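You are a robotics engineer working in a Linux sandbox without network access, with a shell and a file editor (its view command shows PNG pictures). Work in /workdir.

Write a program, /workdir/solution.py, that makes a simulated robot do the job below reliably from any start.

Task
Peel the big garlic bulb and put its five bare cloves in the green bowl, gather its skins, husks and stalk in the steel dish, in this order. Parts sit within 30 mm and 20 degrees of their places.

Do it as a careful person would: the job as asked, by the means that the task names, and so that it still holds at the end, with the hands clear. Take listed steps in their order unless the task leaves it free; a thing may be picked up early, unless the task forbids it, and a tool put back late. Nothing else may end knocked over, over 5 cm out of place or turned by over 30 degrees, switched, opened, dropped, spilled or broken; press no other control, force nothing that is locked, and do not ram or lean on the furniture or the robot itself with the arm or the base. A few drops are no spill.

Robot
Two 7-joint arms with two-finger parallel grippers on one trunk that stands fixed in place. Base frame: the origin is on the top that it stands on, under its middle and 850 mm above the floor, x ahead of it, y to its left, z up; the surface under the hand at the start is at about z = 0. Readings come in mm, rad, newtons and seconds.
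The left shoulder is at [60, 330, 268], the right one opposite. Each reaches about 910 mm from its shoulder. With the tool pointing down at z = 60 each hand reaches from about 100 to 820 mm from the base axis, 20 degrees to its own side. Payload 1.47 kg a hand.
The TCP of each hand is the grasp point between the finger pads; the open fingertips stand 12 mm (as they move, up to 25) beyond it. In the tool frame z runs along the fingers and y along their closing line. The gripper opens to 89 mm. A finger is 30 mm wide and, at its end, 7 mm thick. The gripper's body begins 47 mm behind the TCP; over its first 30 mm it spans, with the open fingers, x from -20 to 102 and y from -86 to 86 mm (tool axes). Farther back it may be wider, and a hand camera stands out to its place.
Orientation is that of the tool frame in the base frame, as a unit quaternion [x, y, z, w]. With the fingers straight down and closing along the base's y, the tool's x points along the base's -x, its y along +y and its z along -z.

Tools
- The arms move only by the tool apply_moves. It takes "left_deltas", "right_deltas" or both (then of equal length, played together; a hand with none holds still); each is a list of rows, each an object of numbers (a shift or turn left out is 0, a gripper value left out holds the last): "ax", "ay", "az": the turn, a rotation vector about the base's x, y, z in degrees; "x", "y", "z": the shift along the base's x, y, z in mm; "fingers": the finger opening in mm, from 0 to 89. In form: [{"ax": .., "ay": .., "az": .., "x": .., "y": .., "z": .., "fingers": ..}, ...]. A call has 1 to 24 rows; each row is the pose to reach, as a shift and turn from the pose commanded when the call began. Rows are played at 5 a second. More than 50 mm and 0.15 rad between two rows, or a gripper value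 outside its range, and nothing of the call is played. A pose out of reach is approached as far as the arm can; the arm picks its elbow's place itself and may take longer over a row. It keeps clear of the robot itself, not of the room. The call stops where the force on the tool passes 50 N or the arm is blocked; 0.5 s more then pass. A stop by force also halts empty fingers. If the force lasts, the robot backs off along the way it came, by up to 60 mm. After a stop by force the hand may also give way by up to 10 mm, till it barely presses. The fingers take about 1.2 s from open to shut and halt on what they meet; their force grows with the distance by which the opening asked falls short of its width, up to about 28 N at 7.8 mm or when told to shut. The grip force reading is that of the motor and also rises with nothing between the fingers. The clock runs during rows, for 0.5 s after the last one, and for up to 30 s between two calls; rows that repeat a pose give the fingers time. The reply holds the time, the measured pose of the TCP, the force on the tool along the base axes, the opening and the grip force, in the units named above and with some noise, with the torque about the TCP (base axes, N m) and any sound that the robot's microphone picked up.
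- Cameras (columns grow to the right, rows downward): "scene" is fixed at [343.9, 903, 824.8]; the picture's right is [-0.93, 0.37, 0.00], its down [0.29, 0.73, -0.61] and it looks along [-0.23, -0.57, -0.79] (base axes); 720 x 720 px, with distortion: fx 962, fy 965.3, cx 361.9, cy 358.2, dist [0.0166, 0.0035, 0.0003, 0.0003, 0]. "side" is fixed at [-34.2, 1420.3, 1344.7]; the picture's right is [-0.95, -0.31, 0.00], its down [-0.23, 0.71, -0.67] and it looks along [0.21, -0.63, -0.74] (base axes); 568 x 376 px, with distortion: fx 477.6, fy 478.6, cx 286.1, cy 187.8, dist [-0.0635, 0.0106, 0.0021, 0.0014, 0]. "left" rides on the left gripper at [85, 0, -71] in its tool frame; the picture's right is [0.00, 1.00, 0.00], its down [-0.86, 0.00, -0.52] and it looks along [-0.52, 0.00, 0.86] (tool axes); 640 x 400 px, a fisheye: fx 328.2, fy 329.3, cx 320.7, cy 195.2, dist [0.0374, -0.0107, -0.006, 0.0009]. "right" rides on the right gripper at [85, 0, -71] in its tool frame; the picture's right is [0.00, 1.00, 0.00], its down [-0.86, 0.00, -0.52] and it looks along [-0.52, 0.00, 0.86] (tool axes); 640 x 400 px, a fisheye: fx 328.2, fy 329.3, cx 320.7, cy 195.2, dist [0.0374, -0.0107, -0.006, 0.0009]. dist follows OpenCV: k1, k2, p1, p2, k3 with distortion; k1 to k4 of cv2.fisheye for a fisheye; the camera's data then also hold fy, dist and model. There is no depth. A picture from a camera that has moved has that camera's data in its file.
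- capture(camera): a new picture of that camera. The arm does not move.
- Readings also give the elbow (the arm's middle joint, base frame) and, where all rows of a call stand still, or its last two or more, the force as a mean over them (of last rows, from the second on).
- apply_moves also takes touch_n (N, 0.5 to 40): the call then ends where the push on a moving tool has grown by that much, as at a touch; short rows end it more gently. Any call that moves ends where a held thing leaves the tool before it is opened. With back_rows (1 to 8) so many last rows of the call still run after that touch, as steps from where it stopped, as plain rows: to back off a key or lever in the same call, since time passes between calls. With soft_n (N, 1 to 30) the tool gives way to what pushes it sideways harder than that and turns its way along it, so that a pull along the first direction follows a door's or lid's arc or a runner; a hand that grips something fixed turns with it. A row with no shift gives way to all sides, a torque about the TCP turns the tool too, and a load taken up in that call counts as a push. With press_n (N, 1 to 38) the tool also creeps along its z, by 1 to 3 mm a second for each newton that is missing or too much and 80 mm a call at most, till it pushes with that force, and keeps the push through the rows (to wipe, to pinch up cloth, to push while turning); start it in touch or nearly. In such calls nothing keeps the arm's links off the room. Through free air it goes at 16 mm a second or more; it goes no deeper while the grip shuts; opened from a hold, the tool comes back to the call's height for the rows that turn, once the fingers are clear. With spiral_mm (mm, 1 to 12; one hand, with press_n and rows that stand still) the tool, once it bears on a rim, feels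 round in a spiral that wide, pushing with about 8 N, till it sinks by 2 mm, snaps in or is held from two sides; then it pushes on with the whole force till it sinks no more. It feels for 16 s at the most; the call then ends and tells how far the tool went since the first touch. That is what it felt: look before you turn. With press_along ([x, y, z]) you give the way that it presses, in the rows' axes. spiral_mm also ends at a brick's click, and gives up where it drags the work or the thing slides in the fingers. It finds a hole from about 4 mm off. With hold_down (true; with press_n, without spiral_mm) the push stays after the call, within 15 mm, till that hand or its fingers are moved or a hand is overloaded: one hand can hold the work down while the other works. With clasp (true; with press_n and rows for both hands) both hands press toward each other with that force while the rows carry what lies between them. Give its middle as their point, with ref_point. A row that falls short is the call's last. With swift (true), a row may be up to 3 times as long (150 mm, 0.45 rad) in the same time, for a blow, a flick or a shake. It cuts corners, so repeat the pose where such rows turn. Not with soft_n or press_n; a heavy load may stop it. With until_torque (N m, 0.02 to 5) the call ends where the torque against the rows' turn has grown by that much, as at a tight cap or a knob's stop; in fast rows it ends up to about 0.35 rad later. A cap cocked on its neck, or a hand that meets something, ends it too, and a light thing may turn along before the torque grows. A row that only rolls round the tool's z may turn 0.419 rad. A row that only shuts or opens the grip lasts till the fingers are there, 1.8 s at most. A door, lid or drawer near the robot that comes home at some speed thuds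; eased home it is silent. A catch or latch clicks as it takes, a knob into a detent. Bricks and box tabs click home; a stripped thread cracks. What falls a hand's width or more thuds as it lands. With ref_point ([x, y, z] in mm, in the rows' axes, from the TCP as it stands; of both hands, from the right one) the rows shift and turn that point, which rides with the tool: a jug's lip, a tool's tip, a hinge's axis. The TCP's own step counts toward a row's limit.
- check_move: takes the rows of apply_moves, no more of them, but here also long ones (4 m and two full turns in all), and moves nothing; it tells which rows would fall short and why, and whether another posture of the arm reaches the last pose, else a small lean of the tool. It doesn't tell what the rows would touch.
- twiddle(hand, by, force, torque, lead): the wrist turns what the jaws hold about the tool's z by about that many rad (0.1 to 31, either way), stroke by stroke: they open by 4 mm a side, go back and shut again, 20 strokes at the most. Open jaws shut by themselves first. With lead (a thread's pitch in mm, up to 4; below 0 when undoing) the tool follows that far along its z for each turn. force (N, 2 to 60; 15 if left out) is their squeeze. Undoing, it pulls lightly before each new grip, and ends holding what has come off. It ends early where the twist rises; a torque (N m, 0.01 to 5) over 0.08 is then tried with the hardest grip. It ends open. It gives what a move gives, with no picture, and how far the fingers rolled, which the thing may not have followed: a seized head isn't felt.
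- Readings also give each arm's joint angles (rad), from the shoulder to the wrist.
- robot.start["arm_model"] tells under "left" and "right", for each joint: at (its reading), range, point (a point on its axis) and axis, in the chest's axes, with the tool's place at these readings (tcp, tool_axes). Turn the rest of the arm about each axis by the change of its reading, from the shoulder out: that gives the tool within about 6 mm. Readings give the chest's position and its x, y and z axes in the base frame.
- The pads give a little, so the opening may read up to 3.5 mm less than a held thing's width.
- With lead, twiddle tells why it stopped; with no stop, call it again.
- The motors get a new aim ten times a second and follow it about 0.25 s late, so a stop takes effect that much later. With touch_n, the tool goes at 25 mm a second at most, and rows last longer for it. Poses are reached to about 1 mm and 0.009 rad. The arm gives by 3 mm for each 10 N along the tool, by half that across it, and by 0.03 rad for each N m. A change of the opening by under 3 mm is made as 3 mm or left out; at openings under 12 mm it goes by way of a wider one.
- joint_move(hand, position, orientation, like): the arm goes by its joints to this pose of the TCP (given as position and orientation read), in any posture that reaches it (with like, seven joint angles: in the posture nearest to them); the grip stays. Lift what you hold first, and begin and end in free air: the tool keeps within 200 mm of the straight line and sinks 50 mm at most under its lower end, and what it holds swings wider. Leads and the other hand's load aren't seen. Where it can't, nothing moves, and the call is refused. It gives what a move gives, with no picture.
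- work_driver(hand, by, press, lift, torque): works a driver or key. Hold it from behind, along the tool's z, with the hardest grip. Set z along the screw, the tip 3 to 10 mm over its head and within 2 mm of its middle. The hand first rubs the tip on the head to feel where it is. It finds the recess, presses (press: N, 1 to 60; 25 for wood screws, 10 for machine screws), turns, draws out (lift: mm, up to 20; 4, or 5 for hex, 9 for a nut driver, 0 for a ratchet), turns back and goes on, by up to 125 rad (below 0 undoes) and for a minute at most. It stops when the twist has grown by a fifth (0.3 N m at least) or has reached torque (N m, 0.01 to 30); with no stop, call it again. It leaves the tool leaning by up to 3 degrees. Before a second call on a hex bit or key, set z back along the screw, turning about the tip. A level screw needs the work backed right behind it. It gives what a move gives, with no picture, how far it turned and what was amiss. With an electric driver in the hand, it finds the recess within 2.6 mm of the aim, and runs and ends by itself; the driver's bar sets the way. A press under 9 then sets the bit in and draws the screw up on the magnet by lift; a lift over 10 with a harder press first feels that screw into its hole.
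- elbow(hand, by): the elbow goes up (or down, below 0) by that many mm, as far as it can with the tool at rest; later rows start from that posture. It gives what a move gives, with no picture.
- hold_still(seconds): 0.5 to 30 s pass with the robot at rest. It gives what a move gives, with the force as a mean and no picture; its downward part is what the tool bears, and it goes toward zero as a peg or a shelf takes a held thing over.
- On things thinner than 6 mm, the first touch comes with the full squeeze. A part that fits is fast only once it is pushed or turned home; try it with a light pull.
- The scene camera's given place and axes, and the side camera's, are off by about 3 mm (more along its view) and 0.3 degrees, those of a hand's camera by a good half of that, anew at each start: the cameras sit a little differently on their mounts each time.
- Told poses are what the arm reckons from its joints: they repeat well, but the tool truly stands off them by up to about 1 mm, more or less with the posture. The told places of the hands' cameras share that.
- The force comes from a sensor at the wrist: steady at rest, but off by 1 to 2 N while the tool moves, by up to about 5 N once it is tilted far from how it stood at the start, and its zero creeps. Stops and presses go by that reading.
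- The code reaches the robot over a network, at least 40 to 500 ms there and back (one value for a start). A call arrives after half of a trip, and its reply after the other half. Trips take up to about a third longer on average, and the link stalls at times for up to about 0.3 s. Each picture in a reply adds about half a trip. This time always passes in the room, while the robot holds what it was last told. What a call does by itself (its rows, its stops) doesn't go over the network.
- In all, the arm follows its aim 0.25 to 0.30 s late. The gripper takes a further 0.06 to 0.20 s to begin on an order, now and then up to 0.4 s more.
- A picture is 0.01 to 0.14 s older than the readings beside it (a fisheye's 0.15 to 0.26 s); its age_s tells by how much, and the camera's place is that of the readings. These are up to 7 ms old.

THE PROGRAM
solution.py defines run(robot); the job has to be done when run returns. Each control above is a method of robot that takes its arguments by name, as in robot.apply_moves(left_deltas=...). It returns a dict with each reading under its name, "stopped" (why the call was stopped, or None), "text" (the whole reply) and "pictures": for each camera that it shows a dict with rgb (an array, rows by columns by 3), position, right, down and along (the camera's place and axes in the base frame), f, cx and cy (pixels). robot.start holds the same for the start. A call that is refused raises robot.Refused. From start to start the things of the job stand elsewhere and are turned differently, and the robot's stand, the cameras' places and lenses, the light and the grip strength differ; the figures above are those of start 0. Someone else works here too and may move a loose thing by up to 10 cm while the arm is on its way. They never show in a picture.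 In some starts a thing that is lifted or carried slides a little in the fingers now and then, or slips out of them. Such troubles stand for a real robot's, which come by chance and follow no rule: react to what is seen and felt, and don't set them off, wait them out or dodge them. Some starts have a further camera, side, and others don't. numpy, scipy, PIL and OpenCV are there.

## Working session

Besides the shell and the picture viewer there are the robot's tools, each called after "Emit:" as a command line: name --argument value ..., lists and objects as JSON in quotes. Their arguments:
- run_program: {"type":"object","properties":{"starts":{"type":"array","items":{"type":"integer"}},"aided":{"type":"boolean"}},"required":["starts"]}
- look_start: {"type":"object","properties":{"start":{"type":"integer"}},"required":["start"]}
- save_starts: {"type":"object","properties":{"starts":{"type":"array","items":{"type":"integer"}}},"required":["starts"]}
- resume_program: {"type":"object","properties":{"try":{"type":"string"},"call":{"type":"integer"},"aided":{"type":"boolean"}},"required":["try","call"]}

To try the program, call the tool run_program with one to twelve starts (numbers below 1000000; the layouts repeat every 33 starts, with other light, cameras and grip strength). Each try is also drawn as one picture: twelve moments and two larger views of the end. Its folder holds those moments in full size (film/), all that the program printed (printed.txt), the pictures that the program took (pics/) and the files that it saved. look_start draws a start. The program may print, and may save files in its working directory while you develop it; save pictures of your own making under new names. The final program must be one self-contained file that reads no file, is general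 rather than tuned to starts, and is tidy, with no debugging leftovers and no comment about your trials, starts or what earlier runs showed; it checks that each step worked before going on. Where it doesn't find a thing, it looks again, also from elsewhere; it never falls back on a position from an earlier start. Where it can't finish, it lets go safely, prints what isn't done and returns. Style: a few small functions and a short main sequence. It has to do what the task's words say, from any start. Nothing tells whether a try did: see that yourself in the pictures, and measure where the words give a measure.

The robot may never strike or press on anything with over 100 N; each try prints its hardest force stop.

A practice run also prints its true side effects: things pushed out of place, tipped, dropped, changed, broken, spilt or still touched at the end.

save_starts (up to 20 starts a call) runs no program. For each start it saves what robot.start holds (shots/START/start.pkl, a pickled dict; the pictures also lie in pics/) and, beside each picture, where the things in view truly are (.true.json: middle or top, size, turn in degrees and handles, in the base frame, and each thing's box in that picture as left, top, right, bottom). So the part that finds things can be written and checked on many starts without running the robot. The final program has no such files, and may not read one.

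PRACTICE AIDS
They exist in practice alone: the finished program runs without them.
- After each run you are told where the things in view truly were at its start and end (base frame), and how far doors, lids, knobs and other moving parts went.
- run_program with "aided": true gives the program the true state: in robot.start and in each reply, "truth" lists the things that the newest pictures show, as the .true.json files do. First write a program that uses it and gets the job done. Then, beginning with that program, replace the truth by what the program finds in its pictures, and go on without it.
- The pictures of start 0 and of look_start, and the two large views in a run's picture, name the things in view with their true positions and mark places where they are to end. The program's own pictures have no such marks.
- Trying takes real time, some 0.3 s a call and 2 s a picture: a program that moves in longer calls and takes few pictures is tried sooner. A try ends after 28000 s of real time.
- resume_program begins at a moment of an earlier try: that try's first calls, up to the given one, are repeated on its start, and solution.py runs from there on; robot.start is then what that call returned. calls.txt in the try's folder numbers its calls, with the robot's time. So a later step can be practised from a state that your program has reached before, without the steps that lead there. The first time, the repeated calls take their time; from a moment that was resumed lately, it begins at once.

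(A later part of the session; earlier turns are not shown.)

```bash
cd /workdir && cat mkf.sh lg.sh && ./mkf.sh && cat out/tab.txt | head -40
```

```text
#!/bin/bash
cat src/a_base.py src/dev.py src/b_bulb.py src/c_fit.py src/d_find.py src/e_room.py src/f_peel.py src/g_main.py > solution.py
python3 -c "exec(open('solution.py').read())"; wc -l solution.py
#!/bin/bash
for D in $(ls -d runs/* | tail -${1:-1}); do echo == $D; cat $D/log.txt; done
1141 solution.py
0 G ([183.0, 266.0], -82.0) B ([256.0, 72.0], -173.0) D ([185.0, 521.0], -138.0) L [451. 485. 273.] R [455.  84. 282.] [344. 903. 825.] 4 [] [0.0, 1.0, 0.0, 0.0] [0.0, 1.0, -0.001, 0.0]
1 G ([202.0, -166.0], -101.0) B ([272.0, -340.0], -83.0) D ([206.0, 88.0], -23.0) L [462. -11. 335.] R [ 371. -523.  317.] [ 342. -918.  651.] 4 [] [0.0, 1.0, 0.0, 0.0] [0.0, 1.0, 0.0, 0.001]
2 G ([144.0, -60.0], 57.0) B ([65.0, 171.0], -107.0) D ([239.0, -269.0], 11.0) L [491.  -1. 350.] R [ 665. -330.  216.] [678. 601. 782.] 4 [] [0.0, 1.0, 0.0, 0.0] [0.0, 1.0, 0.0, 0.001]
3 G ([198.0, -204.0], -78.0) B ([384.0, -285.0], 54.0) D ([191.0, 60.0], -42.0) L [386. -65. 320.] R [ 436. -484.  364.] [ 415. -912. 1151.] 4 [] [0.0, 1.0, -0.001, 0.0] [0.0, 1.0, 0.0, 0.0]
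4 G ([233.0, 13.0], 73.0) B ([265.0, 214.0], -145.0) D ([251.0, -204.0], 128.0) L [450. 199. 314.] R [ 374. -120.  361.] [ 609. -494.  760.] 4 [] [0.001, 1.0, 0.0, 0.0] [0.0, 1.0, 0.0, 0.0]
5 G ([179.0, -113.0], -91.0) B ([394.0, -206.0], -1.0) D ([238.0, 82.0], -112.0) L [462. -29. 346.] R [ 396. -460.  371.] [ 325. -734.  811.] 4 [] [0.0, 1.0, 0.0, 0.0] [0.0, 1.0, 0.0, 0.0]
6 G ([189.0, -136.0], -83.0) B ([447.0, -222.0], 137.0) D ([199.0, 77.0], 130.0) L [463.  29. 308.] R [ 424. -441.  266.] [305. 558. 766.] 4 [] [0.001, 1.0, -0.001, 0.001] [-0.001, 1.0, 0.0, -0.001]
7 G ([157.0, -27.0], -76.0) B ([285.0, -271.0], 165.0) D ([250.0, 228.0], 49.0) L [382.  84. 289.] R [ 413. -209.  284.] [154. 747. 689.] 4 [] [0.0, 1.0, 0.0, -0.001] [0.0, 1.0, 0.0, 0.0]
8 G ([200.0, 184.0], -95.0) B ([209.0, -46.0], 132.0) D ([241.0, 502.0], -116.0) L [412. 450. 272.] R [386.  62. 346.] [271. 949. 727.] 4 [] [0.0, 1.0, 0.0, 0.0] [0.0, 1.0, -0.001, 0.0]
9 G ([229.0, -11.0], -78.0) B ([217.0, -211.0], -115.0) D ([254.0, 211.0], 60.0) L [372. 123. 316.] R [ 404. -226.  275.] [-208. -415.  784.] 4 [] [0.0, 1.0, 0.0, 0.0] [0.002, 1.0, 0.002, -0.001]
10 G ([218.0, -219.0], -121.0) B ([230.0, -452.0], 130.0) D ([217.0, 84.0], -79.0) L [386. -68. 306.] R [ 348. -538.  368.] [-785. -393.  931.] 4 [] [-0.001, 1.0, -0.001, 0.001] [0.0, 1.0, 0.002, 0.0]
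11 G ([226.0, -128.0], -117.0) B ([252.0, -407.0], -21.0) D ([213.0, 92.0], -99.0) L [384. -76. 349.] R [ 365. -472.  360.] [303. 474. 812.] 4 [] [0.0, 1.0, 0.0, 0.0] [0.0, 1.0, 0.001, -0.001]
12 G ([204.0, -103.0], -86.0) B ([253.0, -304.0], -46.0) D ([186.0, 115.0], -58.0) L [462.  25. 313.] R [ 437. -481.  301.] [515. 596. 636.] 4 [] [0.001, 1.0, 0.0, 0.001] [-0.001, 1.0, -0.001, 0.001]
13 G ([137.0, -7.0], -98.0) B ([247.0, -265.0], 140.0) D ([244.0, 222.0], -118.0) L [370. 128. 356.] R [ 357. -160.  369.] [-310. -378.  894.] 4 [] [0.0, 1.0, -0.001, 0.0] [0.0, 1.0, 0.0, -0.001]
14 G ([166.0, 224.0], -90.0) B ([166.0, 16.0], -131.0) D ([247.0, 441.0], -159.0) L [430. 475. 264.] R [461.  31. 311.] [-854.  193.  786.] 4 [] [0.0, 1.0, 0.001, 0.0] [0.0, 1.0, 0.001, 0.0]
15 G ([169.0, -16.0], -73.0) B ([274.0, -206.0], -96.0) D ([234.0, 200.0], -108.0) L [432. 166. 295.] R [ 399. -234.  336.] [ -64. -465.  835.] 4 [] [0.001, 1.0, 0.0, 0.0] [0.0, 1.0, 0.0, 0.0]
16 G ([173.0, 197.0], 57.0) B ([227.0, 394.0], 20.0) D ([191.0, -39.0], -96.0) L [414. 490. 262.] R [502.  13. 320.] [198. 826. 761.] 4 [] [-0.001, 1.0, 0.0, 0.001] [0.0, 1.0, 0.0, 0.001]
17 G ([231.0, 306.0], -91.0) B ([110.0, 150.0], 3.0) D ([236.0, 513.0], -27.0) L [186. 710. 280.] R [463.   1. 345.] [ 341. -235.  902.] 4 [] [0.0, 1.0, 0.0, 0.0] [0.001, 1.0, 0.001, 0.001]
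18 G ([171.0, -32.0], -79.0) B ([431.0, -194.0], -60.0) D ([262.0, 194.0], -30.0) L [423. 188. 313.] R [ 362. -150.  315.] [242. 748. 726.] 4 [] [0.0, 1.0, 0.0, 0.0] [0.0, 1.0, 0.0, 0.0]
19 G ([222.0, 313.0], -96.0) B ([341.0, 126.0], -14.0) D ([118.0, 529.0], -118.0) L [186. 710. 304.] R [388.  47. 361.] [ 576. 1276.  857.] 4 [] [0.001, 1.0, -0.001, -0.001] [0.0, 1.0, 0.0, 0.0]
20 G ([207.0, -98.0], -101.0) B ([345.0, -323.0], 84.0) D ([201.0, 113.0], -137.0) L [463.   9. 302.] R [ 459. -415.  323.] [451. 647. 622.] 4 [] [0.001, 1.0, 0.0, 0.0] [0.0, 1.0, 0.001, -0.001]
21 G ([265.0, 31.0], 103.0) B ([268.0, 209.0], -93.0) D ([260.0, -183.0], 97.0) L [462. 193. 298.] R [ 372. -121.  336.] [ 677. -529.  595.] 4 [] [-0.001, 1.0, 0.0, 0.0] [0.0, 1.0, 0.0, 0.0]
22 G ([226.0, 191.0], -119.0) B ([191.0, -39.0], -167.0) D ([272.0, 490.0], -128.0) L [406. 501. 336.] R [384.  76. 350.] [-768.  322.  996.] 4 [] [0.0, 1.0, 0.0, 0.0] [0.0, 1.0, 0.0, -0.001]
23 G ([233.0, 271.0], -66.0) B ([345.0, 100.0], 95.0) D ([112.0, 534.0], -54.0) L [366. 499. 371.] R [463.  19. 271.] [537. 951. 727.] 4 [] [0.0, 1.0, 0.0, 0.0] [0.0, 1.0, 0.0, 0.0]
24 G ([230.0, 105.0], 88.0) B ([296.0, 290.0], -18.0) D ([228.0, -170.0], 156.0) L [421. 317. 270.] R [463.   3. 344.] [ 875. -346.  600.] 4 [] [0.0, 1.0, -0.001, 0.0] [0.0, 1.0, 0.0, 0.0]
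25 G ([235.0, -333.0], 56.0) B ([196.0, -142.0], 159.0) D ([243.0, -562.0], 157.0) L [388. -55. 340.] R [  69. -730.  294.] [ 321. -869.  897.] 4 [] [0.0, 1.0, 0.0, 0.0] [-0.001, 1.0, 0.001, 0.0]
26 G ([221.0, 191.0], -108.0) B ([207.0, -108.0], -146.0) D ([253.0, 428.0], -132.0) L [415. 488. 270.] R [391.  29. 300.] [ 445. -540.  755.] 4 [] [0.0, 1.0, -0.001, -0.001] [0.0, 1.0, 0.0, 0.0]
27 G ([181.0, -89.0], -118.0) B ([248.0, -284.0], 73.0) D ([250.0, 140.0], 118.0) L [462.  29. 322.] R [ 355. -298.  327.] [581. 466. 714.] 4 [] [0.0, 1.0, 0.0, 0.001] [0.002, 1.0, 0.001, 0.001]
28 G ([215.0, -109.0], -93.0) B ([418.0, -215.0], 68.0) D ([188.0, 121.0], -82.0) L [389.  42. 301.] R [ 354. -298.  335.] [-246. -482.  760.] 4 [] [0.0, 1.0, 0.0, 0.0] [0.004, 1.0, 0.002, 0.001]
29 G ([200.0, -116.0], -100.0) B ([266.0, -314.0], -107.0) D ([168.0, 89.0], -86.0) L [454. -92. 266.] R [ 437. -468.  295.] [ 288. -771.  807.] 4 [] [0.0, 1.0, 0.0, 0.0] [0.0, 1.0, 0.0, 0.0]
30 G ([209.0, -94.0], 84.0) B ([194.0, 133.0], 101.0) D ([302.0, -310.0], -111.0) L [462. -18. 262.] R [ 461. -459.  287.] [469. 585. 674.] 4 [] [0.0, 1.0, 0.0, 0.0] [-0.001, 1.0, 0.0, 0.0]
31 G ([228.0, 268.0], -121.0) B ([223.0, 0.0], -45.0) D ([141.0, 585.0], 46.0) L [378. 517. 299.] R [385.  71. 313.] [ 97. 940. 865.] 4 [] [0.0, 1.0, 0.0, 0.0] [0.001, 1.0, 0.001, 0.0]
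32 G ([242.0, -121.0], 92.0) B ([193.0, 137.0], 87.0) D ([268.0, -313.0], 102.0) L [463. -11. 325.] R [ 469. -441.  310.] [684. 825. 880.] 4 [] [0.0, 1.0, 0.0, 0.0] [-0.002, 1.0, 0.0, 0.0]
33 G ([182.0, 266.0], -82.0) B ([256.0, 72.0], -173.0) D ([185.0, 521.0], -138.0) L [420. 516. 292.] R [511.  16. 268.] [ 274. 1057.  649.] 4 [] [0.0, 1.0, 0.0, 0.0] [-0.001, 1.0, -0.001, 0.001]
34 G ([202.0, -166.0], -101.0) B ([272.0, -340.0], -83.0) D ([206.0, 88.0], -23.0) L [387. -61. 295.] R [ 408. -437.  262.] [ 232. -736.  772.] 4 [] [0.0, 1.0, 0.0, 0.0] [0.0, 1.0, 0.0, 0.0]
35 G ([144.0, -60.0], 57.0) B ([65.0, 171.0], -107.0) D ([239.0, -269.0], 11.0) L [462. -23. 317.] R [ 665. -330.  216.] [ 492. -590.  975.] 4 [] [0.0, 1.0, 0.0, 0.0] [0.001, 1.0, 0.0, 0.0]
66 G ([183.0, 266.0], -82.0) B ([256.0, 72.0], -173.0) D ([186.0, 521.0], -138.0) L [384. 514. 361.] R [385.  70. 327.] [122. 958. 745.] 4 [] [0.0, 1.0, 0.0, 0.001] [0.001, 1.0, 0.0, 0.0]
67 G ([202.0, -166.0], -101.0) B ([272.0, -340.0], -83.0) D ([206.0, 88.0], -23.0) L [318. -49. 368.] R [ 375. -519.  363.] [569. 481. 729.] 4 [] [-0.001, 1.0, 0.0, 0.0] [0.001, 1.0, 0.001, 0.001]
```

Emit:
run_program --starts '[2,5,19]' --aided true

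```text
start 2: the program ran to its end; ended at 1170 s after 770 calls; force stops 0; side effects: none; picture: runs/083_start2/film.png
truly, at the start (base frame, mm): bowl middle [65.0, 171.0, 34.0], turned -107.0 degrees; steel dish middle [239.0, -269.0, 30.0], turned 11.0 degrees; purple garlic husk middle [146.0, -43.0, 38.0], turned 57.0 degrees; purple garlic husk middle [130.0, -51.0, 38.0], turned 57.0 degrees; purple garlic husk middle [129.0, -69.0, 38.0], turned 57.0 degrees; purple garlic husk middle [149.0, -79.0, 38.0], turned 57.0 degrees; purple garlic husk middle [163.0, -57.0, 38.0], turned 57.0 degrees; big garlic skin middle [152.0, -46.0, 32.0], turned 57.0 degrees; big garlic skin middle [135.0, -73.0, 32.0], turned 57.0 degrees; big garlic stalk middle [144.0, -60.0, 52.0], turned 57.0 degrees
truly, at the end (base frame, mm): bowl middle [65.0, 171.0, 34.0], turned -107.0 degrees; big garlic clove middle [60.0, 187.0, 10.0], turned 152.0 degrees; big garlic clove middle [71.0, 145.0, 11.0], turned 121.0 degrees; big garlic clove middle [40.0, 159.0, 16.0], turned -31.0 degrees; big garlic clove middle [92.0, 177.0, 13.0], turned -108.0 degrees; big garlic clove middle [68.0, 163.0, 16.0], turned -50.0 degrees; steel dish middle [239.0, -269.0, 30.0], turned 11.0 degrees; purple garlic husk middle [181.0, -242.0, 15.0], turned 24.0 degrees; purple garlic husk middle [265.0, -222.0, 10.0], turned -117.0 degrees; purple garlic husk middle [258.0, -333.0, 26.0], turned 127.0 degrees; purple garlic husk middle [271.0, -232.0, 9.0], turned 155.0 degrees; purple garlic husk middle [239.0, -255.0, 17.0], turned 103.0 degrees; big garlic skin middle [189.0, -278.0, 17.0], turned 66.0 degrees; big garlic skin middle [262.0, -276.0, 17.0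], turned -178.0 degrees; big garlic stalk middle [219.0, -279.0, 11.0], turned -157.0 degrees; ramekin middle [350.0, 810.0, 23.0], turned 90.0 degrees

start 5: the program ran to its end; ended at 723 s after 561 calls; force stops 0; side effects: none; picture: runs/083_start5/film.png
truly, at the start (base frame, mm): bowl middle [394.0, -206.0, 34.0], turned -1.0 degrees; steel dish middle [238.0, 82.0, 30.0], turned -112.0 degrees; purple garlic husk middle [185.0, -129.0, 38.0], turned -91.0 degrees; purple garlic husk middle [195.0, -114.0, 38.0], turned -90.0 degrees; purple garlic husk middle [186.0, -98.0, 38.0], turned -91.0 degrees; purple garlic husk middle [164.0, -100.0, 38.0], turned -91.0 degrees; purple garlic husk middle [164.0, -126.0, 38.0], turned -91.0 degrees; big garlic skin middle [178.0, -129.0, 32.0], turned -91.0 degrees; big garlic skin middle [179.0, -98.0, 32.0], turned -91.0 degrees; big garlic stalk middle [179.0, -113.0, 52.0], turned -91.0 degrees
truly, at the end (base frame, mm): bowl middle [394.0, -206.0, 34.0], turned -1.0 degrees; big garlic clove middle [332.0, -28.0, 7.0], turned 152.0 degrees; big garlic clove middle [357.0, -48.0, 12.0], turned -2.0 degrees; big garlic clove middle [404.0, -67.0, 10.0], turned -148.0 degrees; big garlic clove middle [377.0, -85.0, 14.0], turned -148.0 degrees; steel dish middle [238.0, 82.0, 30.0], turned -112.0 degrees; purple garlic husk middle [325.0, -39.0, 8.0], turned 156.0 degrees; purple garlic husk middle [357.0, -43.0, 24.0], turned -2.0 degrees; purple garlic husk middle [397.0, 329.0, 11.0], turned -103.0 degrees; purple garlic husk middle [402.0, -86.0, 26.0], turned -152.0 degrees; purple garlic husk middle [450.0, -13.0, 12.0], turned 108.0 degrees; big garlic skin middle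 [401.0, 483.0, 15.0], turned -106.0 degrees; big garlic skin middle [368.0, 402.0, 15.0], turned 115.0 degrees; big garlic stalk middle [405.0, -97.0, 7.0], turned -148.0 degrees; garlic bulb middle [290.0, 661.0, 27.0], turned -109.0 degrees; garlic skin middle [280.0, 651.0, 16.0], turned -109.0 degrees
Not done: a husk doesn't come off. Not yet gathered: 5 clove(s), 2 skin(s), 5 husk(s), 1 stalk(s).

start 19: the program ran to its end; ended at 1561 s after 802 calls; force stops 1, the hardest at 50 N; side effects: none; picture: runs/083_start19/film.png
truly, at the start (base frame, mm): bowl middle [341.0, 126.0, 34.0], turned -14.0 degrees; steel dish middle [118.0, 529.0, 30.0], turned -118.0 degrees; purple garlic husk middle [227.0, 297.0, 38.0], turned -95.0 degrees; purple garlic husk middle [238.0, 312.0, 38.0], turned -95.0 degrees; purple garlic husk middle [230.0, 328.0, 38.0], turned -95.0 degrees; purple garlic husk middle [208.0, 328.0, 38.0], turned -96.0 degrees; purple garlic husk middle [206.0, 302.0, 38.0], turned -96.0 degrees; big garlic skin middle [220.0, 298.0, 32.0], turned -96.0 degrees; big garlic skin middle [223.0, 329.0, 32.0], turned -96.0 degrees; big garlic stalk middle [222.0, 313.0, 52.0], turned -96.0 degrees
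truly, at the end (base frame, mm): bowl middle [341.0, 125.0, 34.0], turned -14.0 degrees; big garlic clove middle [363.0, 121.0, 15.0], turned -180.0 degrees; big garlic clove middle [326.0, 124.0, 10.0], turned 101.0 degrees; big garlic clove middle [344.0, 134.0, 20.0], turned 63.0 degrees; big garlic clove middle [351.0, 104.0, 15.0], turned -148.0 degrees; big garlic clove middle [341.0, 120.0, 31.0], turned 178.0 degrees; steel dish middle [118.0, 529.0, 30.0], turned -118.0 degrees; purple garlic husk middle [49.0, 537.0, 22.0], turned 152.0 degrees; purple garlic husk middle [79.0, 557.0, 10.0], turned 50.0 degrees; purple garlic husk middle [152.0, 504.0, 12.0], turned 138.0 degrees; purple garlic husk middle [146.0, 495.0, 25.0], turned -161.0 degrees; purple garlic husk middle [69.0, 508.0, 22.0], turned 58.0 degrees; big garlic skin middle [88.0, 480.0, 19.0], turned 124.0 degrees; big garlic skin middle [117.0, 521.0, 19.0], turned -58.0 degrees; big garlic stalk middle [157.0, 488.0, 11.0], turned 140.0 degrees; mortar middle [248.0, -612.0, 45.0], turned -90.0 degrees
```

```bash
cd /workdir && cat runs/083_start5/log.txt | cut -c1-260
```

```text
search {'bulb': [184.0, -108.0], 'bowl': [398.0, -202.0], 'dish': [244.0, 86.0]}
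foreign [('skin', [288.0, 664.0])]
   locate bulb [180.0, -108.0] 0.17 last [184.0, -108.0] true [179.0, -113.0]
bulb [177.5, -111.8] -93.0 true ([179.0, -113.0, 52.0], -91.0)
regrip 62.0 [340.8, -469.6, -8.2] 12.26
   fit [0.6, -0.1, -1.6, 0.1, 0.1, 3.9, 1.8, -0.0, 5.0, -1.2, -1.0, 3.8, 0.4, 0.8, -0.2] 0.27
   fit [0.7, -0.1, 0.2, -0.1, 0.2, 0.8] 0.35
skin 0  | g18.8 O2.6 | g18.4 | g18.4pop O0.2 O2.7 | g18.4pop O0.1 O0.1 True <pop><snap><pop>
   lay skin [400.0, 480.0] 20.0 True 49.3 142.8
   fit [-0.7, -0.3, -0.3, 0.5, 0.1, 1.9] 0.33
skin 180  | g18.8pop O1.3 D1.8snap False <pop><pop><snap><snap>
   fit [-0.1, -0.1, 0.2, 0.1, -0.3, 0.1] 0.31
skin 180  | g18.8pop O1.5 D2.7 D4.6 False <pop><snap>
   fit [-0.0, 0.2, -0.4, 0.2, -0.2, -0.0] 0.31
skin 180  | g18.8pop O0.0 O0.1 True <pop>
   lay skin [370.0, 400.0] 20.0 True 48.5 203.6
   fit [1.1, 0.1, 1.0, -0.9, 0.7, 0.9] 0.33
inspect skin [(0, 0.93), (180, 0.77)] []
   fit [-1.5, 0.3, 0.0, 0.5, -0.4, 0.2] 0.28
husk 162  | g8.8pop O0.0 O0.0 True <pop>
   lay husk [400.0, 330.0] 12.74 True 31.7 244.3
   fit [0.1, 1.0, 0.0, -0.9, -0.8, -0.1] 0.31
husk 90  | g8.8 O3.0 D2.2 D5.0 D7.2 D8.0 False <pop, pop><thud>
   fit [-0.5, 1.4, -0.3, -3.4, -2.3, 2.9] 0.27
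husk 90  | g0.0 False 
   fit [-0.3, 0.2, 0.0, 0.2, -0.1, 0.8] 0.26
husk 90  | g0.0 False 
   fit [1.2, -1.5, 0.4, 0.7, 0.4, -0.8] 0.23
husk 18  | g8.8 O2.9 D2.1 D4.7 D6.2 D7.3pop False <pop, pop><pop><thud>
   fit [1.9, -1.7, -0.6, 3.0, 4.7, 1.7] 0.19
husk 18  | g0.0 False 
   fit [-0.1, 0.7, -0.1, -0.2, -0.3, 1.2] 0.2
husk 18  | g0.0 False 
   fit [-0.1, -0.8, 0.1, 0.6, 0.5, 0.4] 0.22
husk 306  | g0.0 False 
   fit [-0.7, -0.6, 0.3, 0.8, -0.5, -0.2] 0.2
husk 306  | g0.0 False 
   fit [0.3, 0.1, -0.2, -0.1, 0.1, -0.0] 0.22
husk 306  | g0.0 False 
   fit [-1.2, -0.3, -0.4, 1.1, -0.5, -3.8] 0.18
husk 234  | g8.8pop O2.7 D3.1 D6.1 D8.2 D9.9 False <pop>
   fit [0.5, 1.0, 1.6, -1.3, 1.3, 0.7] 0.17
  STOP left 379.8 stopped in row 1 (left hand): the held thing left the tool; the commanded pose is now the 
husk 234  | g0.0 False 
   fit [-0.2, 0.3, 0.2, -0.2, -0.3, 1.2] 0.16
husk 234  | g0.0 False 
   fit [1.2, -0.6, -0.3, -0.2, 0.2, -0.7] 0.15
inspect husk [(162, 0.0), (90, 0.0), (18, 0.0), (306, 0.0), (234, 0.96)] [234]
   fit [-0.4, 1.4, -1.2, -1.4, -0.0, 1.3] 0.28
husk 234  | g8.8 O1.3 | g8.8 | g8.8 | g8.8 | g8.8 False 
   fit [0.4, 0.5, -0.4, -0.6, 0.2, 0.3] 0.27
husk 234  | g8.8 O1.2 D3.6 D5.8 D7.6 D7.2 False 
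   fit [0.3, -0.1, 0.2, 0.2, -0.0, 0.3] 0.27
husk 234  | g8.8 O1.2 | g8.8 | g8.8 | g8.8 | g8.8 False 
   fit [1.4, -0.7, 0.1, 0.8, 1.0, -0.0] 0.23
inspect husk [(162, 0.0), (90, 0.0), (18, 0.0), (306, 0.0), (234, 0.95)] [234]
   fit [-1.7, 1.1, -0.3, -1.1, -1.0, -0.1] 0.28
husk 234  | g8.8 O1.2 | g8.8 | g8.8 | g8.8 | g8.8 False 
   fit [-0.0, -0.1, -0.1, -0.1, -0.1, -0.1] 0.31
husk 234  | g8.8 O1.4 D3.3 D5.7 D6.9 D7.0 False 
   fit [0.1, -0.0, 0.2, 0.1, -0.1, 0.2] 0.28
husk 234  | g8.8 O1.2 | g8.8 | g8.8 | g8.8 | g8.8 False 
   fit [1.2, -1.3, 0.2, 1.2, 1.0, -1.1] 0.24
inspect husk [(162, 0.0), (90, 0.0), (18, 0.0), (306, 0.0), (234, 0.95)] [234]
   fit [-1.3, 1.0, -0.5, -1.2, -0.7, 0.9] 0.28
husk 234  | g8.8 O1.6 | g8.8 | g8.8 | g8.8 | g8.8 False 
   fit [0.0, 0.1, -0.1, -0.0, 0.0, 0.5] 0.29
husk 234  | g8.8 O1.4 D3.5 D6.1 D8.1 D7.5 False 
   fit [-0.1, 0.1, 0.1, -0.0, -0.4, 0.3] 0.27
husk 234  | g8.8 O1.1 | g8.8 | g8.8 | g8.8 | g8.8 False 
   fit [1.5, -1.0, 0.5, 1.2, 1.0, -0.4] 0.23
inspect husk [(162, 0.0), (90, 0.0), (18, 0.0), (306, 0.0), (234, 0.95)] [234]
GIVEUP a husk doesn't come off 705.0
```

```bash
cd /workdir && grep -v "fit\|^  look\|   put\|   lay" runs/083_start19/log.txt | cut -c1-200; echo; grep -v "fit\|^  look\|   put\|   lay" runs/083_start2/log.txt | cut -c1-200
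```

```text
search {'bulb': [224.0, 310.0], 'bowl': [340.0, 126.0], 'dish': [120.0, 524.0]}
foreign []
bulb [222.4, 314.9] -96.0 true ([222.0, 313.0, 52.0], -96.0)
regrip 69.9 [369.7, -20.9, -8.5] 11.47
skin 0  | g18.7 O0.3 O2.5 | g18.7pop O1.5 | g18.7pop O0.3 O0.1 True <pop><snap><pop><snap><pop>
skin 180  | g18.7 O2.3 D2.2snap False <pop><snap>
skin 180  | g18.7 O1.8 D2.5snap False <pop><snap>
skin 180  | g18.7 O2.7 | g18.7pop O0.9 | g18.7pop O-0.0 O-0.1 True <pop><snap><pop>
inspect skin [(0, 0.95), (180, 0.79)] []
husk 162  | g8.8 O1.6 | g8.8pop O0.1 O0.0 True <pop>
husk 90  | g8.8 O2.4 | g8.8pop O1.5 | g8.8pop O-0.2 O-0.3 True <pop><snap><pop>
husk 18  | g8.8 O2.2 D2.2 D5.0 D6.4 D5.6snap False <pop, pop><snap><snap>
husk 18  | g8.8 O1.4 D3.4 D6.2 D9.0 D11.1 False 
husk 18  | g8.8 O2.5 D2.3 D4.8 D6.5 D8.8 False <pop>
husk 306  | g8.8 O2.3 | g8.8pop O-0.5 O-0.3 True <thud><pop>
husk 234  | g8.8pop O0.1 O-0.3 True <pop>
inspect husk [(162, 0.0), (90, 0.0), (18, 0.0), (306, 0.0), (234, 0.0)] []
regrip 623.8 [370.5, 280.0, -7.2] 15.11
clove 18 at [400. 250.] gap 20 touch 1.3 1.5 4.1 -1.5pop <pop> 674.2
clove 90 at [400. 310.] gap 11 touch -0.5 1.7 -1.0pop <pop> 696.2
clove 162 at [370. 360.] gap 13 touch -0.7 1.8 4.9 -0.6pop <pop> 717.1
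clove 234 at [380. 420.] gap 14 touch -0.8 1.8 5.2 -0.4pop <pop> 737.5
clove 306 at [330. -60.] gap 10 touch -0.5 1.8 4.4 6.8 -0.8pop <pop> 763.7
inspect clove [(18, 0.0), (90, 0.0), (162, 0.02), (234, 0.02), (306, 0.0)] []
stalk -74 at [340. 480.] gap 13 touch -0.2
pick clove left open 41 clear 4 z 27.6 gap 23.1
pick clove left open 42 clear 1 z 26.7 gap 25.3
pick clove left open 43 clear 13 z 26.9 gap 23.5
pick clove left open 41 clear 8 z 27.5 gap 22.0
pick clove left open 42 clear 8 z 27.0 gap 24.0
stock [('skin', [380.0, -290.0]), ('skin', [350.0, -210.0]), ('husk', [400.0, -150.0]), ('husk', [320.0, -140.0]), ('husk', [270.0, -90.0]), ('husk', [400.0, -80.0]), ('stalk', [340.0, 480.0]), ('husk
pick skin left open 74 clear 20 z 26.7 gap 53.9
pick skin left open 66 clear 15 z 27.0 gap 44.9
pick husk left open 59 clear 12 z 26.6 gap 29.3
pick husk left open 51 clear 10 z 26.9 gap 29.7
pick husk left open 48 clear 20 z 26.7 gap 29.7
pick husk left open 61 clear 5 z 27.5 gap 28.8
  SHORT left 1432.2 10.47 [407.6, -32.5, 27.0] [0.7, 0.4, 0.1, 2.1, -0.1, 0.6, -1.2]
  STOP left 1433.6 stopped in row 3 (left hand): the held thing left the tool; the commanded pose is now the 
pick husk left open 49 clear 17 z 26.6 FAILED gap 0.0 
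  STOP left 1459.8 stopped in row 1 (left hand): the force on the tool passed its limit at 50 N (the readings
pick husk left open 50 clear 16 z 26.9 gap 5.9
pick stalk left open 33 clear 20 z 26.9 gap 9.7
stock [] {'clove': 5, 'skin': 2, 'husk': 5, 'stalk': 1}
DONE 1560.3 elbow (-82, [345.0, -326.0, 300.0], [-0.0, -0.0, -1.0])

search {'bulb': [146.0, -58.0], 'bowl': [64.0, 172.0], 'dish': [242.0, -268.0]}
foreign [('skin', [29.0, -12.0])]
   locate bulb [146.0, -54.0] 0.19 last [146.0, -58.0] true [144.0, -60.0]
bulb [143.4, -57.9] 57.0 true ([144.0, -60.0, 52.0], 57.0)
regrip 61.7 [348.7, -99.2, -8.1] 13.69
skin 0  | g18.4 O0.0 O0.4 True <pop>
skin 180  | g18.8 O2.5 D2.8snap False <pop><snap>
skin 180  | g18.4 O1.6 D2.7 D4.5 False 
skin 180  | g18.8 O2.4 | g18.8pop O-0.1 O-0.2 True <pop>
inspect skin [(0, 0.83), (180, 0.57)] []
husk 162  | g8.8 O1.3 D3.4 D6.1 D7.8 D9.9snap False <pop><snap>
husk 162  | g8.8pop O1.1 D2.8 D5.9 D7.7 D9.1snap False <pop><snap><pop><snap>
husk 162  | g8.8 O2.2 | g8.8pop O0.2 O0.4 True <pop>
husk 90  | g8.8 O2.8 | g8.8pop O0.1 O0.2 True <pop>
husk 18  | g8.8 O2.8 | g8.8pop O0.1 O0.0 True <pop>
husk 306  | g8.8 O2.5 | g8.8pop O0.0 O0.1 True <pop>
husk 234  | g8.8 O2.3 D1.3 D4.2 D5.2 D6.9 False <pop>
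husk 234  | g8.8 O0.1 O0.2 True 
inspect husk [(162, 0.0), (90, 0.0), (18, 0.0), (306, 0.0), (234, 0.0)] []
regrip 480.9 [370.0, -119.6, -6.8] 12.78
clove 18 at [400.  10.] gap 16 touch 0.1 1.6 3.7 6.6 -1.0pop, pop <pop, pop> 520.1
clove 90 at [340. -20.] gap 16 touch -0.2 <pop> 535.1
clove 162 at [400. -50.] gap 11 touch 1.9 1.7 -1.1pop <pop> 553.2
clove 234 at [340. -80.] gap 12 touch 1.6 2.7 -0.5pop <pop> 568.5
clove 306 at [ 390. -110.] gap 7 touch -3.1  577.0
inspect clove [(18, 0.01), (90, 0.0), (162, 0.0), (234, 0.04), (306, 0.12)] []
stalk 176 at [ 400. -400.] gap 20 touch 2.5
pick clove left open 42 clear 13 z 26.9 gap 24.4
joint_move refused left [66.2, 87.5, 200.0] [-0.0, 0.4, -0.9] [66.2, 87.5, 200.0] it found no way there; nothing moved
pick clove left open 41 clear 10 z 27.1 gap 23.2
joint_move refused left [66.1, 83.5, 200.0] [-0.0, 0.4, -0.9] [66.1, 83.5, 200.0] it found no way there; nothing moved
pick clove left open 40 clear 20 z 26.4 gap 22.8
joint_move refused left [66.1, 83.5, 200.0] [-0.0, 0.4, -0.9] [66.1, 83.5, 200.0] it found no way there; nothing moved
pick clove left open 42 clear 12 z 27.7 gap 22.0
joint_move refused left [66.1, 83.5, 200.0] [-0.0, 0.4, -0.9] [66.1, 83.5, 200.0] it found no way there; nothing moved
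pick clove left open 41 clear 20 z 27.0 gap 24.0
joint_move refused left [66.1, 83.5, 200.0] [-0.0, 0.4, -0.9] [66.1, 83.5, 200.0] it found no way there; nothing moved
stock [('skin', [380.0, 290.0]), ('skin', [350.0, 210.0]), ('husk', [400.0, 150.0]), ('husk', [320.0, 140.0]), ('husk', [270.0, 90.0]), ('husk', [400.0, 80.0]), ('husk', [330.0, 50.0]), ('stalk', [400
pick skin right open 74 clear 20 z 27.2 gap 54.8
pick skin right open 72 clear 20 z 26.6 gap 53.2
pick husk right open 62 clear 12 z 27.1 gap 28.8
pick husk right open 52 clear 9 z 26.6 gap 30.0
pick husk right open 53 clear 20 z 26.9 gap 30.0
pick husk right open 50 clear 20 z 26.8 gap 30.0
  STOP right 1066.8 stopped in row 3 (right hand): the held thing left the tool; the commanded pose is now the
pick husk right open 55 clear 20 z 27.1 gap 30.0
pick stalk right open 37 clear 20 z 26.6 gap 9.6
stock [] {'clove': 5, 'skin': 2, 'husk': 5, 'stalk': 1}
DONE 1169.8 elbow (-83, [205.0, -272.0, 200.0], [-0.4, -0.2, -0.9])
```

```bash
cd /workdir && ls . dev out | head -120; cat NOTES* notes* 2>/dev/null | head -50
```

```text
.:
dev
lg.sh
mk.sh
mkf.sh
out
pics
runs
shots
solution.py
src
start0

dev:
c1.py
cfg.py
e1.py
e10.py
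e11.py
e12.py
e13.py
e14.py
e15.py
e16.py
e17.py
e18.py
e19.py
e2.py
e20.py
e21.py
e22.py
e23.py
e24.py
e25.py
e26.py
e27.py
e28.py
e29.py
e3.py
e4.py
e5.py
e6.py
e7.py
e8.py
e9.py
f1.py
f2.py
g1.py
h0.py
h1.py
h2.py
h3.py
h4.py
h5.py
h6.py
h7.py
h8.py
kin.py
lib.py
ls_starts.py
mont.py
p1.py
rep.py
s1.py
t1.py
t2.py
t3.py
t4.py
t5.py
tab.py
u1.py
u2.py
vw.py
xl.py
xx.py

out:
a.png
a1.png
b.png
m.png
src_ctx6
tab.txt
```

```bash
cd /workdir && cat src/j1.py src/j2.py | cut -c1-200 | head -170; grep -h "^husk\|^skin" runs/08[12]*/log.txt | cut -c1-150
```

```text
def tab_pose(angle, radius, height, slope, opening):
    """Fingertips at that point of the bulb, pointing inward and down by slope, camera below."""
    z = -(np.cos(np.radians(slope)) * X + np.sin(np.radians(slope)) * Z)
    return turn(angle * Z) @ pose([radius, 0, height] - z * tip_reach(opening), np.column_stack([np.cross(z, Y), -Y, z]))

def clove_pose(angle):
    closing = np.array([np.sin(np.radians(10)), 0, np.cos(np.radians(10))])
    inward = np.cross(closing, Y)
    z, side = unit(inward - Y), unit(-inward - Y)
    return turn(angle * Z) @ pose([10.7, 0, 23.5] + 15 * side - z * tip_reach(19), np.column_stack([np.cross(closing, z), closing, z]))

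def run(robot):
    readings = dict(robot.start); L, R = Arm(robot, 'left', readings), Arm(robot, 'right', readings)
    T = {t['name']: t for t in robot.start['truth']}
    DEV['tag'] = 'survey'
    for a in sorted((L, R), key=lambda a: a.side * a.aim[1, 3]):
        a.travel(downward([370, 270 * a.side, 330], 0) @ turn(12 * Y))
    for a in (L, R):
        a.look(); T.update({t['name']: t for t in DEV['truth']})
    G = np.array(T['big garlic stalk']['centre'], float) * (1, 1, 0); B = np.array(T['bowl']['centre'], float); D = np.array(T['steel dish']['centre'], float)
    H, P = min(((L, R), (R, L)), key=lambda r: max(r[0].distance(G), r[1].distance(B) + 150))
    s = H.side; log('holder', H.name, G, B, D)
    park = lambda a: a.travel(downward([260, 510 * a.side, 300], 0))
    park(P); DEV['tag'] = 'board'
    for d in (60, -30):
        H.travel(downward(G + Z * 175, H.bearing(G) + d)); H.look()
    H.line(pose(G + Z * 103, H.aim[:3, :3]), step=15, rest=1, fingers=30); H.grip(0)
    hold = np.linalg.inv(H.measured()) @ pose(G) @ turn(T['big garlic stalk']['yaw'] * Z)
    H.shift(Z * 90, step=20)
    y = max(range(-100, 101, 20), key=lambda y: min(np.hypot(*(B[:2] - (350, y))) - 76, np.hypot(*(D[:2] - (350, y))) - 120, 90) - 0.1 * abs(y))
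    lean = turn(-30 * s * X); n = lean[:3, 2]; u = -s * lean[:3, 1]; W = np.array([350, y, 112.])
    work = lambda: pose(W + n * (hold[2, 3] - 26), (lean @ downward([0, 0, 0], 0))[:3, :3])
    bulb = lambda: H.measured() @ hold
    def present(angle):
        d = H.aim[:3, :3].T @ (bulb()[:3, :3] @ heading(angle)); H.roll(wrap(azimuth(H.aim[:3, :3].T @ u) - azimuth(d)))
    def force(): return (P.read('contact_force') - H.read('contact_force')) / 2
    def rel(names=('skin', 'husk', 'clove')):
        out = ''
        for k in names:
            o = []
            for t in truth(k):
                d = carry(np.linalg.inv(bulb()), t['centre'])
                o.append('%d' % (azimuth(d) % 360) if np.hypot(*d[:2]) < 26 and 15 < d[2] < 45 else 'H' if t['centre'][2] > 40 else 'T')
            out += ' %s:%s' % (k[0], ','.join(sorted(o)))
        return out
    H.travel(work()); log('work', W, H.read('joint angles'))
    spots = [np.array([x, y_, 0.]) for x in (400, 330) for y_ in -s * np.arange(-250, 360, 70)[::-1]]
    spots = [p for p in spots if np.hypot(*(p - B)[:2]) > 140 and np.hypot(*(p - D)[:2]) > 170 and np.hypot(*(p - G)[:2]) > 110]
    spots = (spots * 3); first = True
    for kind, angle in [('skin', 0), ('skin', 180)] + [('husk', 18 + 72 * k) for k in (2, 1, 0, 4, 3)]:
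        geo, opening = ((25.5, 49, 25, 19), 29) if kind == 'skin' else ((11, 58, 15, 9), 15)
        DEV['tag'] = kind
        present(angle); goal = bulb() @ tab_pose(angle, *geo); out = bulb()[:3, :3] @ heading(angle)
        P.travel(goal @ pose(-45 * Z)); P.grip(opening)
        if first:
            log('q', P.read('joint angles'))
            for a in (90, 180, 270, 0):
                present(a); DEV['extra'] = hold; H.look(); P.look()
            goal = bulb() @ tab_pose(angle, *geo); out = bulb()[:3, :3] @ heading(angle); first = False
        else: H.look(); P.look()
        t = '%s%d j7 %.1f' % (kind, angle, H.read('joint angles')[6]); P.line(goal, step=8, rest=2); zero = force(); heard()
        t += ' e%s' % np.round(goal[:3, :3].T @ (P.measured()[:3, 3] - goal[:3, 3]), 1)
        for k in range(6):
            gap = P.grip(0); t += ' | g%.1f%s' % (gap, heard())
            if gap < 4: break
            P.shift(out * 2.4 - n * 0.3, rest=2); F = force() - zero; t += ' F%s%s' % (np.round([F @ out, F @ n], 1), heard())
            if F @ out > -1: break
            P.line(goal); t += heard(); P.grip(opening); t += ' o' + heard()
        else:
            log(t, 'FAILED'); P.line(goal @ pose(-45 * Z)); continue
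        P.shift(out * 45, step=15); t += heard(); P.look(); log(t, rel())
        spot = spots.pop(0); held = np.linalg.inv(goal) @ bulb() @ turn(angle * Z)
        away = s * (spot[1] - y) > -260; keep = H.aim
        if away: H.travel(pose([-50, 420 * s - y, 110]) @ H.aim)
        lay = downward(spot, P.bearing(spot)) @ turn(geo[2] * Y)
        lay = pose(spot - carry(lay @ held, [0, 0, 35]) * (1, 1, 0) + spot * (0, 0, 0)) @ lay
        P.travel(pose(Z * 130) @ lay); P.line(pose(Z * 62) @ lay); P.line(pose(Z * 25) @ lay, step=4, touch_n=1.5); z = P.aim[2, 3]
        P.grip(opening + 8); P.shift(Z * 110); DEV['tag'] = 'laid'; P.look()
        log('    laid', spot, 'z', z, heard(), [(t['centre'], t['tilt']) for t in truth(kind) if np.linalg.norm(t['centre'] - spot) < 50])
        if away: P.travel(downward([340, -s * 220, 200], 0)); H.travel(keep)
    park(P); DEV['tag'] = 'regrip'
    up = pose(G) @ turn(wrap(H.bearing(G) - azimuth(np.linalg.inv(hold)[:3, 0])) * Z) @ np.linalg.inv(hold)
    H.travel(pose(Z * 80) @ up); H.line(pose(Z * 6) @ up); H.line(pose(-Z * 5) @ up, step=2, touch_n=2); log('touch', H.measured()[2, 3] - up[2, 3])
    Tb = bulb(); H.grip(17); H.line(pose(-Z * 21) @ up, step=8, rest=1); H.grip(0); hold = np.linalg.inv(H.measured()) @ Tb; hold[1, 3] = 0
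    H.shift(Z * 110, step=20); H.travel(work()); DEV['extra'] = hold
    for angle in [18 + 72 * k for k in range(5)]:
        DEV['tag'] = 'clove'
        present(angle + 45); goal = bulb() @ clove_pose(angle); out = bulb()[:3, :3] @ heading(angle)
        if goal[0, 0] < 0: goal = goal @ turn(180 * Z)
        P.travel(goal @ pose(-45 * Z)); P.grip(30); H.look(); P.look()
        t = 'clove%d' % angle; P.line(goal, step=8, rest=2); zero = force(); t += ' g%.1f%s' % (P.grip(0), heard())
        for k in range(7):
            P.shift(out * 0.3 + n * 2.5); F = force() - zero; z = heard(); t += ' %.1f%s' % (F @ n, z)
            if z: break
        P.shift(out * 40 + n * 2, step=10); t += ' g%.1f%s' % (P.gap(), heard()); H.look(); t += rel(('clove',))
        P.shift(Z * 30); DEV['tag'] = 'bowl'
        P.travel(downward(B * (1, 1, 0) + Z * 190, P.bearing(B))); P.look(); B = np.array(truth('bowl')[0]['centre'], float)
        P.line(downward(B * (1, 1, 0) + Z * 62, P.bearing(B)), step=25); log(t, 'g', P.gap(), P.read('joint angles')); P.grip(32); P.shift(Z * 130)
    DEV['tag'] = 'end'; P.look(); H.travel(pose([-50, 420 * s - y, 110]) @ H.aim)
    for y_ in (-200, 0, 200): P.travel(downward([380, y_ - 60 * s, 200], 0) @ turn(12 * Y)); P.look()
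    log('end', readings['clock'], DEV.get('key'))
def run(robot):
    c = S(robot); H, P, n, s, y, G, B, D = c.H, c.P, c.n, c.s, c.y, c.G, c.B, c.D
    left = {('skin', 0), ('skin', 180)} | {(k, 18 + 72 * i) for k in ('husk', 'clove') for i in range(5)}
    def both(tag, *arms):
        DEV['tag'] = tag; DEV['extra'] = dict(hold=c.hold, left=sorted(left), holder=H.name)
        for a in arms or (H, P): a.look()
    def calibrate(goal, tag):
        for a, r in ((90, -60), (180, 60), (270, 0), (0, 0)):
            c.present(a + 20); P.line(goal @ pose(-45 * Z) @ turn(r * Z)); both(tag)
    c.refit()
    spots = [np.array([x, y_, 0.]) for x in (400, 330) for y_ in -s * np.arange(-250, 360, 70)[::-1]]
    spots = 3 * [p for p in spots if np.hypot(*(p - B)[:2]) > 140 and np.hypot(*(p - D)[:2]) > 170 and np.hypot(*(p - G)[:2]) > 110 and np.hypot(*(p - c.W)[:2]) > 70]
    for i, (kind, angle) in enumerate([('skin', 0), ('skin', 180)] + [('husk', 18 + 72 * k) for k in (2, 1, 0, 4, 3)]):
        geo, opening = ((25.5, 49, 25, 19), 29) if kind == 'skin' else ((11.3, 59, 0, 9), 15)
        c.present(angle); goal = c.bulb() @ tab_pose(angle, *geo); P.travel(goal @ pose(-45 * Z)); P.grip(opening)
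        if i in (0, 2): calibrate(goal, 'cal' + kind); c.present(angle)
        both(kind); c.aim(kind, angle, geo); free = False
        for k in range(12):
            dv = (0, 1.2, -1.2, 1.8, -1.8)[k % 5]; here = c.at((0, dv, 0))
            if k: P.line(here, rest=1)
            c.zero = c.force(); g = P.grip(0); z = DEV['snd']; c.t += ' | g%.1f' % g + c.f()
            if g < 3: break
            if k % 4 == 0 or 'pop' in z:
                P.shift(c.out * 1.7, rest=2); z += DEV['snd']; c.t += ' O' + c.f()
                if c.F()[0] > -0.8:
                    P.shift(c.out * 2, rest=2); z += DEV['snd']; c.t += ' O' + c.f()
                    if c.F()[0] > -0.8: free = True; break
                P.line(here); z += DEV['snd']; c.t += ' B' + heard()
                if z.count('pop') > z.count('snap') or k % 8 == 4:
                    for dn in (-2.5, -4.5) if kind == 'skin' else (-3, -6, -8.5, -11):
                        P.line(c.at((0, 0, dn)), rest=1); z = DEV['snd']; c.t += ' D' + c.f()
                        if 'snap' in z and (kind == 'skin' or c.F()[2] > 5): break
                    P.line(c.at((0, 0, -1.5)), rest=1); c.t += ' b' + heard()
            P.grip(c.opening); c.t += ' o' + heard()
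        if not free: log(c.t, 'FAILED'); return
        left.discard((kind, angle)); P.shift(c.out * 45, step=15); c.t += heard(); both('after'); log(c.t, c.rel())
        spot = spots.pop(0); held = np.linalg.inv(c.goal) @ c.Tb
        away = s * (spot[1] - y) > -260; keep = H.aim
        if away: H.travel(pose([-50, 420 * s - y, 110]) @ H.aim)
        lay = downward(spot, P.bearing(spot)) @ turn(geo[2] * Y)
        lay = pose(spot - carry(lay @ held, [0, 0, 35]) * (1, 1, 0)) @ lay
        P.travel(pose(Z * 130) @ lay); P.line(pose(Z * 62) @ lay); P.line(pose(Z * 26) @ lay, step=4, touch_n=1.5); z = P.aim[2, 3]
        P.grip(opening + 8); P.shift(Z * 110); both('laid', P)
        log('    laid', spot, 'z', z, heard(), [(t['centre'], t['tilt']) for t in truth(kind) if np.linalg.norm(t['centre'] - spot) < 50])
        if away: P.travel(downward([340, -s * 220, 200], 0)); H.travel(keep)
    P.travel(downward([260, 510 * P.side, 300], 0)); c.present(0)
    up = pose(c.W * (1, 1, 0) - 8 * Z) @ turn(wrap(H.bearing(c.W) - azimuth(np.linalg.inv(c.hold)[:3, 0])) * Z) @ np.linalg.inv(c.hold)
    H.travel(pose(Z * 80) @ up); H.line(pose(Z * 6) @ up); H.line(pose(-Z * 5) @ up, step=2, touch_n=2); log('touch', H.measured()[2, 3] - up[2, 3])
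    Tb = c.bulb(); H.grip(17); H.line(pose(-Z * 21) @ up, step=8, rest=1); H.grip(0); c.hold = np.linalg.inv(H.measured()) @ Tb; c.hold[1, 3] = 0
    H.shift(Z * 110, step=20); H.travel(c.work()); c.refit(); c.save()
    for i, angle in enumerate([18 + 72 * k for k in range(5)]):
        c.present(angle + 45); Tb = c.bulb() @ turn(angle * Z); goal = Tb @ clove_pose(0); out = Tb[:3, 0]
        if goal[0, 0] < 0: goal = goal @ turn(180 * Z)
        P.travel(goal @ pose(-45 * Z)); P.grip(30); both('clove')
        t = 'clove%d' % angle; P.line(goal, step=8, rest=2); zero = c.force(); t += ' g%.1f%s%s' % (P.grip(0), heard(), np.round(Tb[:3, :3].T @ (c.force() - zero), 1))
        for k in range(7):
            P.shift(out * 0.3 + n * 2.5); F = c.force() - zero; z = heard(); t += ' %.1f%s' % (F @ n, z)
            if z: break
        left.discard(('clove', angle)); P.shift(out * 40 + n * 2, step=10); t += ' g%.1f%s' % (P.gap(), heard()); both('after'); t += c.rel(('clove',))
        P.shift(Z * 30)
        P.travel(downward(B * (1, 1, 0) + Z * 190, P.bearing(B))); both('bowl', P); B = np.array(truth('bowl')[0]['centre'], float)
        P.line(downward(B * (1, 1, 0) + Z * 62, P.bearing(B)), step=25); log(t, 'g', P.gap(), P.read('joint angles')); P.grip(32); P.shift(Z * 130)
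    both('end', P); H.travel(pose([-50, 420 * s - y, 110]) @ H.aim)
    for y_ in (-200, 0, 200): P.travel(downward([380, y_ - 60 * s, 200], 0) @ turn(12 * Y)); both('end', P)
    log('end', c.readings['clock'])
skin 0  | g18.5 O-0.3 O-0.2 True <pop>
skin 180  | g18.5pop O-0.2 O-0.2 True <pop>
husk 162  | g8.8 O2.2 D1.6 D3.8 D5.0 D6.5 False <pop>
husk 162  | g8.8 O-0.2 O0.0 True 
husk 90  | g8.8 O2.4 | g8.8pop O0.2 O0.2 True <pop>
husk 18  | g8.8 O1.6 | g8.8pop O0.2 O-0.0 True <pop>
husk 306  | g8.8 O-0.2 O-0.3 True <pop>
husk 234  | g8.8 O2.4 | g8.8pop O0.2 O0.1 True <pop>
skin 0  | g18.7 O2.1 D2.1snap, snap False <pop, pop><snap, snap>
skin 0  | g18.7 O1.1 D2.7 D4.9 False 
skin 0  | g18.7 O-0.1 O0.1 True <pop>
skin 180  | g18.5pop O-0.0 O-0.1 True <pop>
husk 162  | g8.9pop O0.1 O0.2 True <pop>
husk 90  | g8.9pop O-0.3 O-0.2 True <pop>
husk 18  | g8.9pop O0.0 O0.0 True <pop>
husk 306  | g8.9pop O-0.0 O0.1 True <pop>
husk 234  | g8.9pop O0.1 O0.2 True <pop>
skin 0  | g18.5 O0.2 O0.2 True <pop>
skin 180  | g18.5pop O-0.2 O0.2 True <pop>
husk 162  | g8.8 O2.1 D1.4 D4.3 D5.1 D6.3 False <pop>
husk 162  | g8.8 O-0.1 O-0.1 True 
husk 90  | g8.8 O2.9 | g8.8pop O0.3 O0.2 True <pop>
husk 18  | g8.8pop O-0.0 O0.1 True <pop>
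husk 306  | g8.8 O2.2 | g8.8pop O-0.2 O-0.0 True <pop>
husk 234  | g8.8 O2.6 | g8.8pop O0.0 O0.1 True <pop>
```

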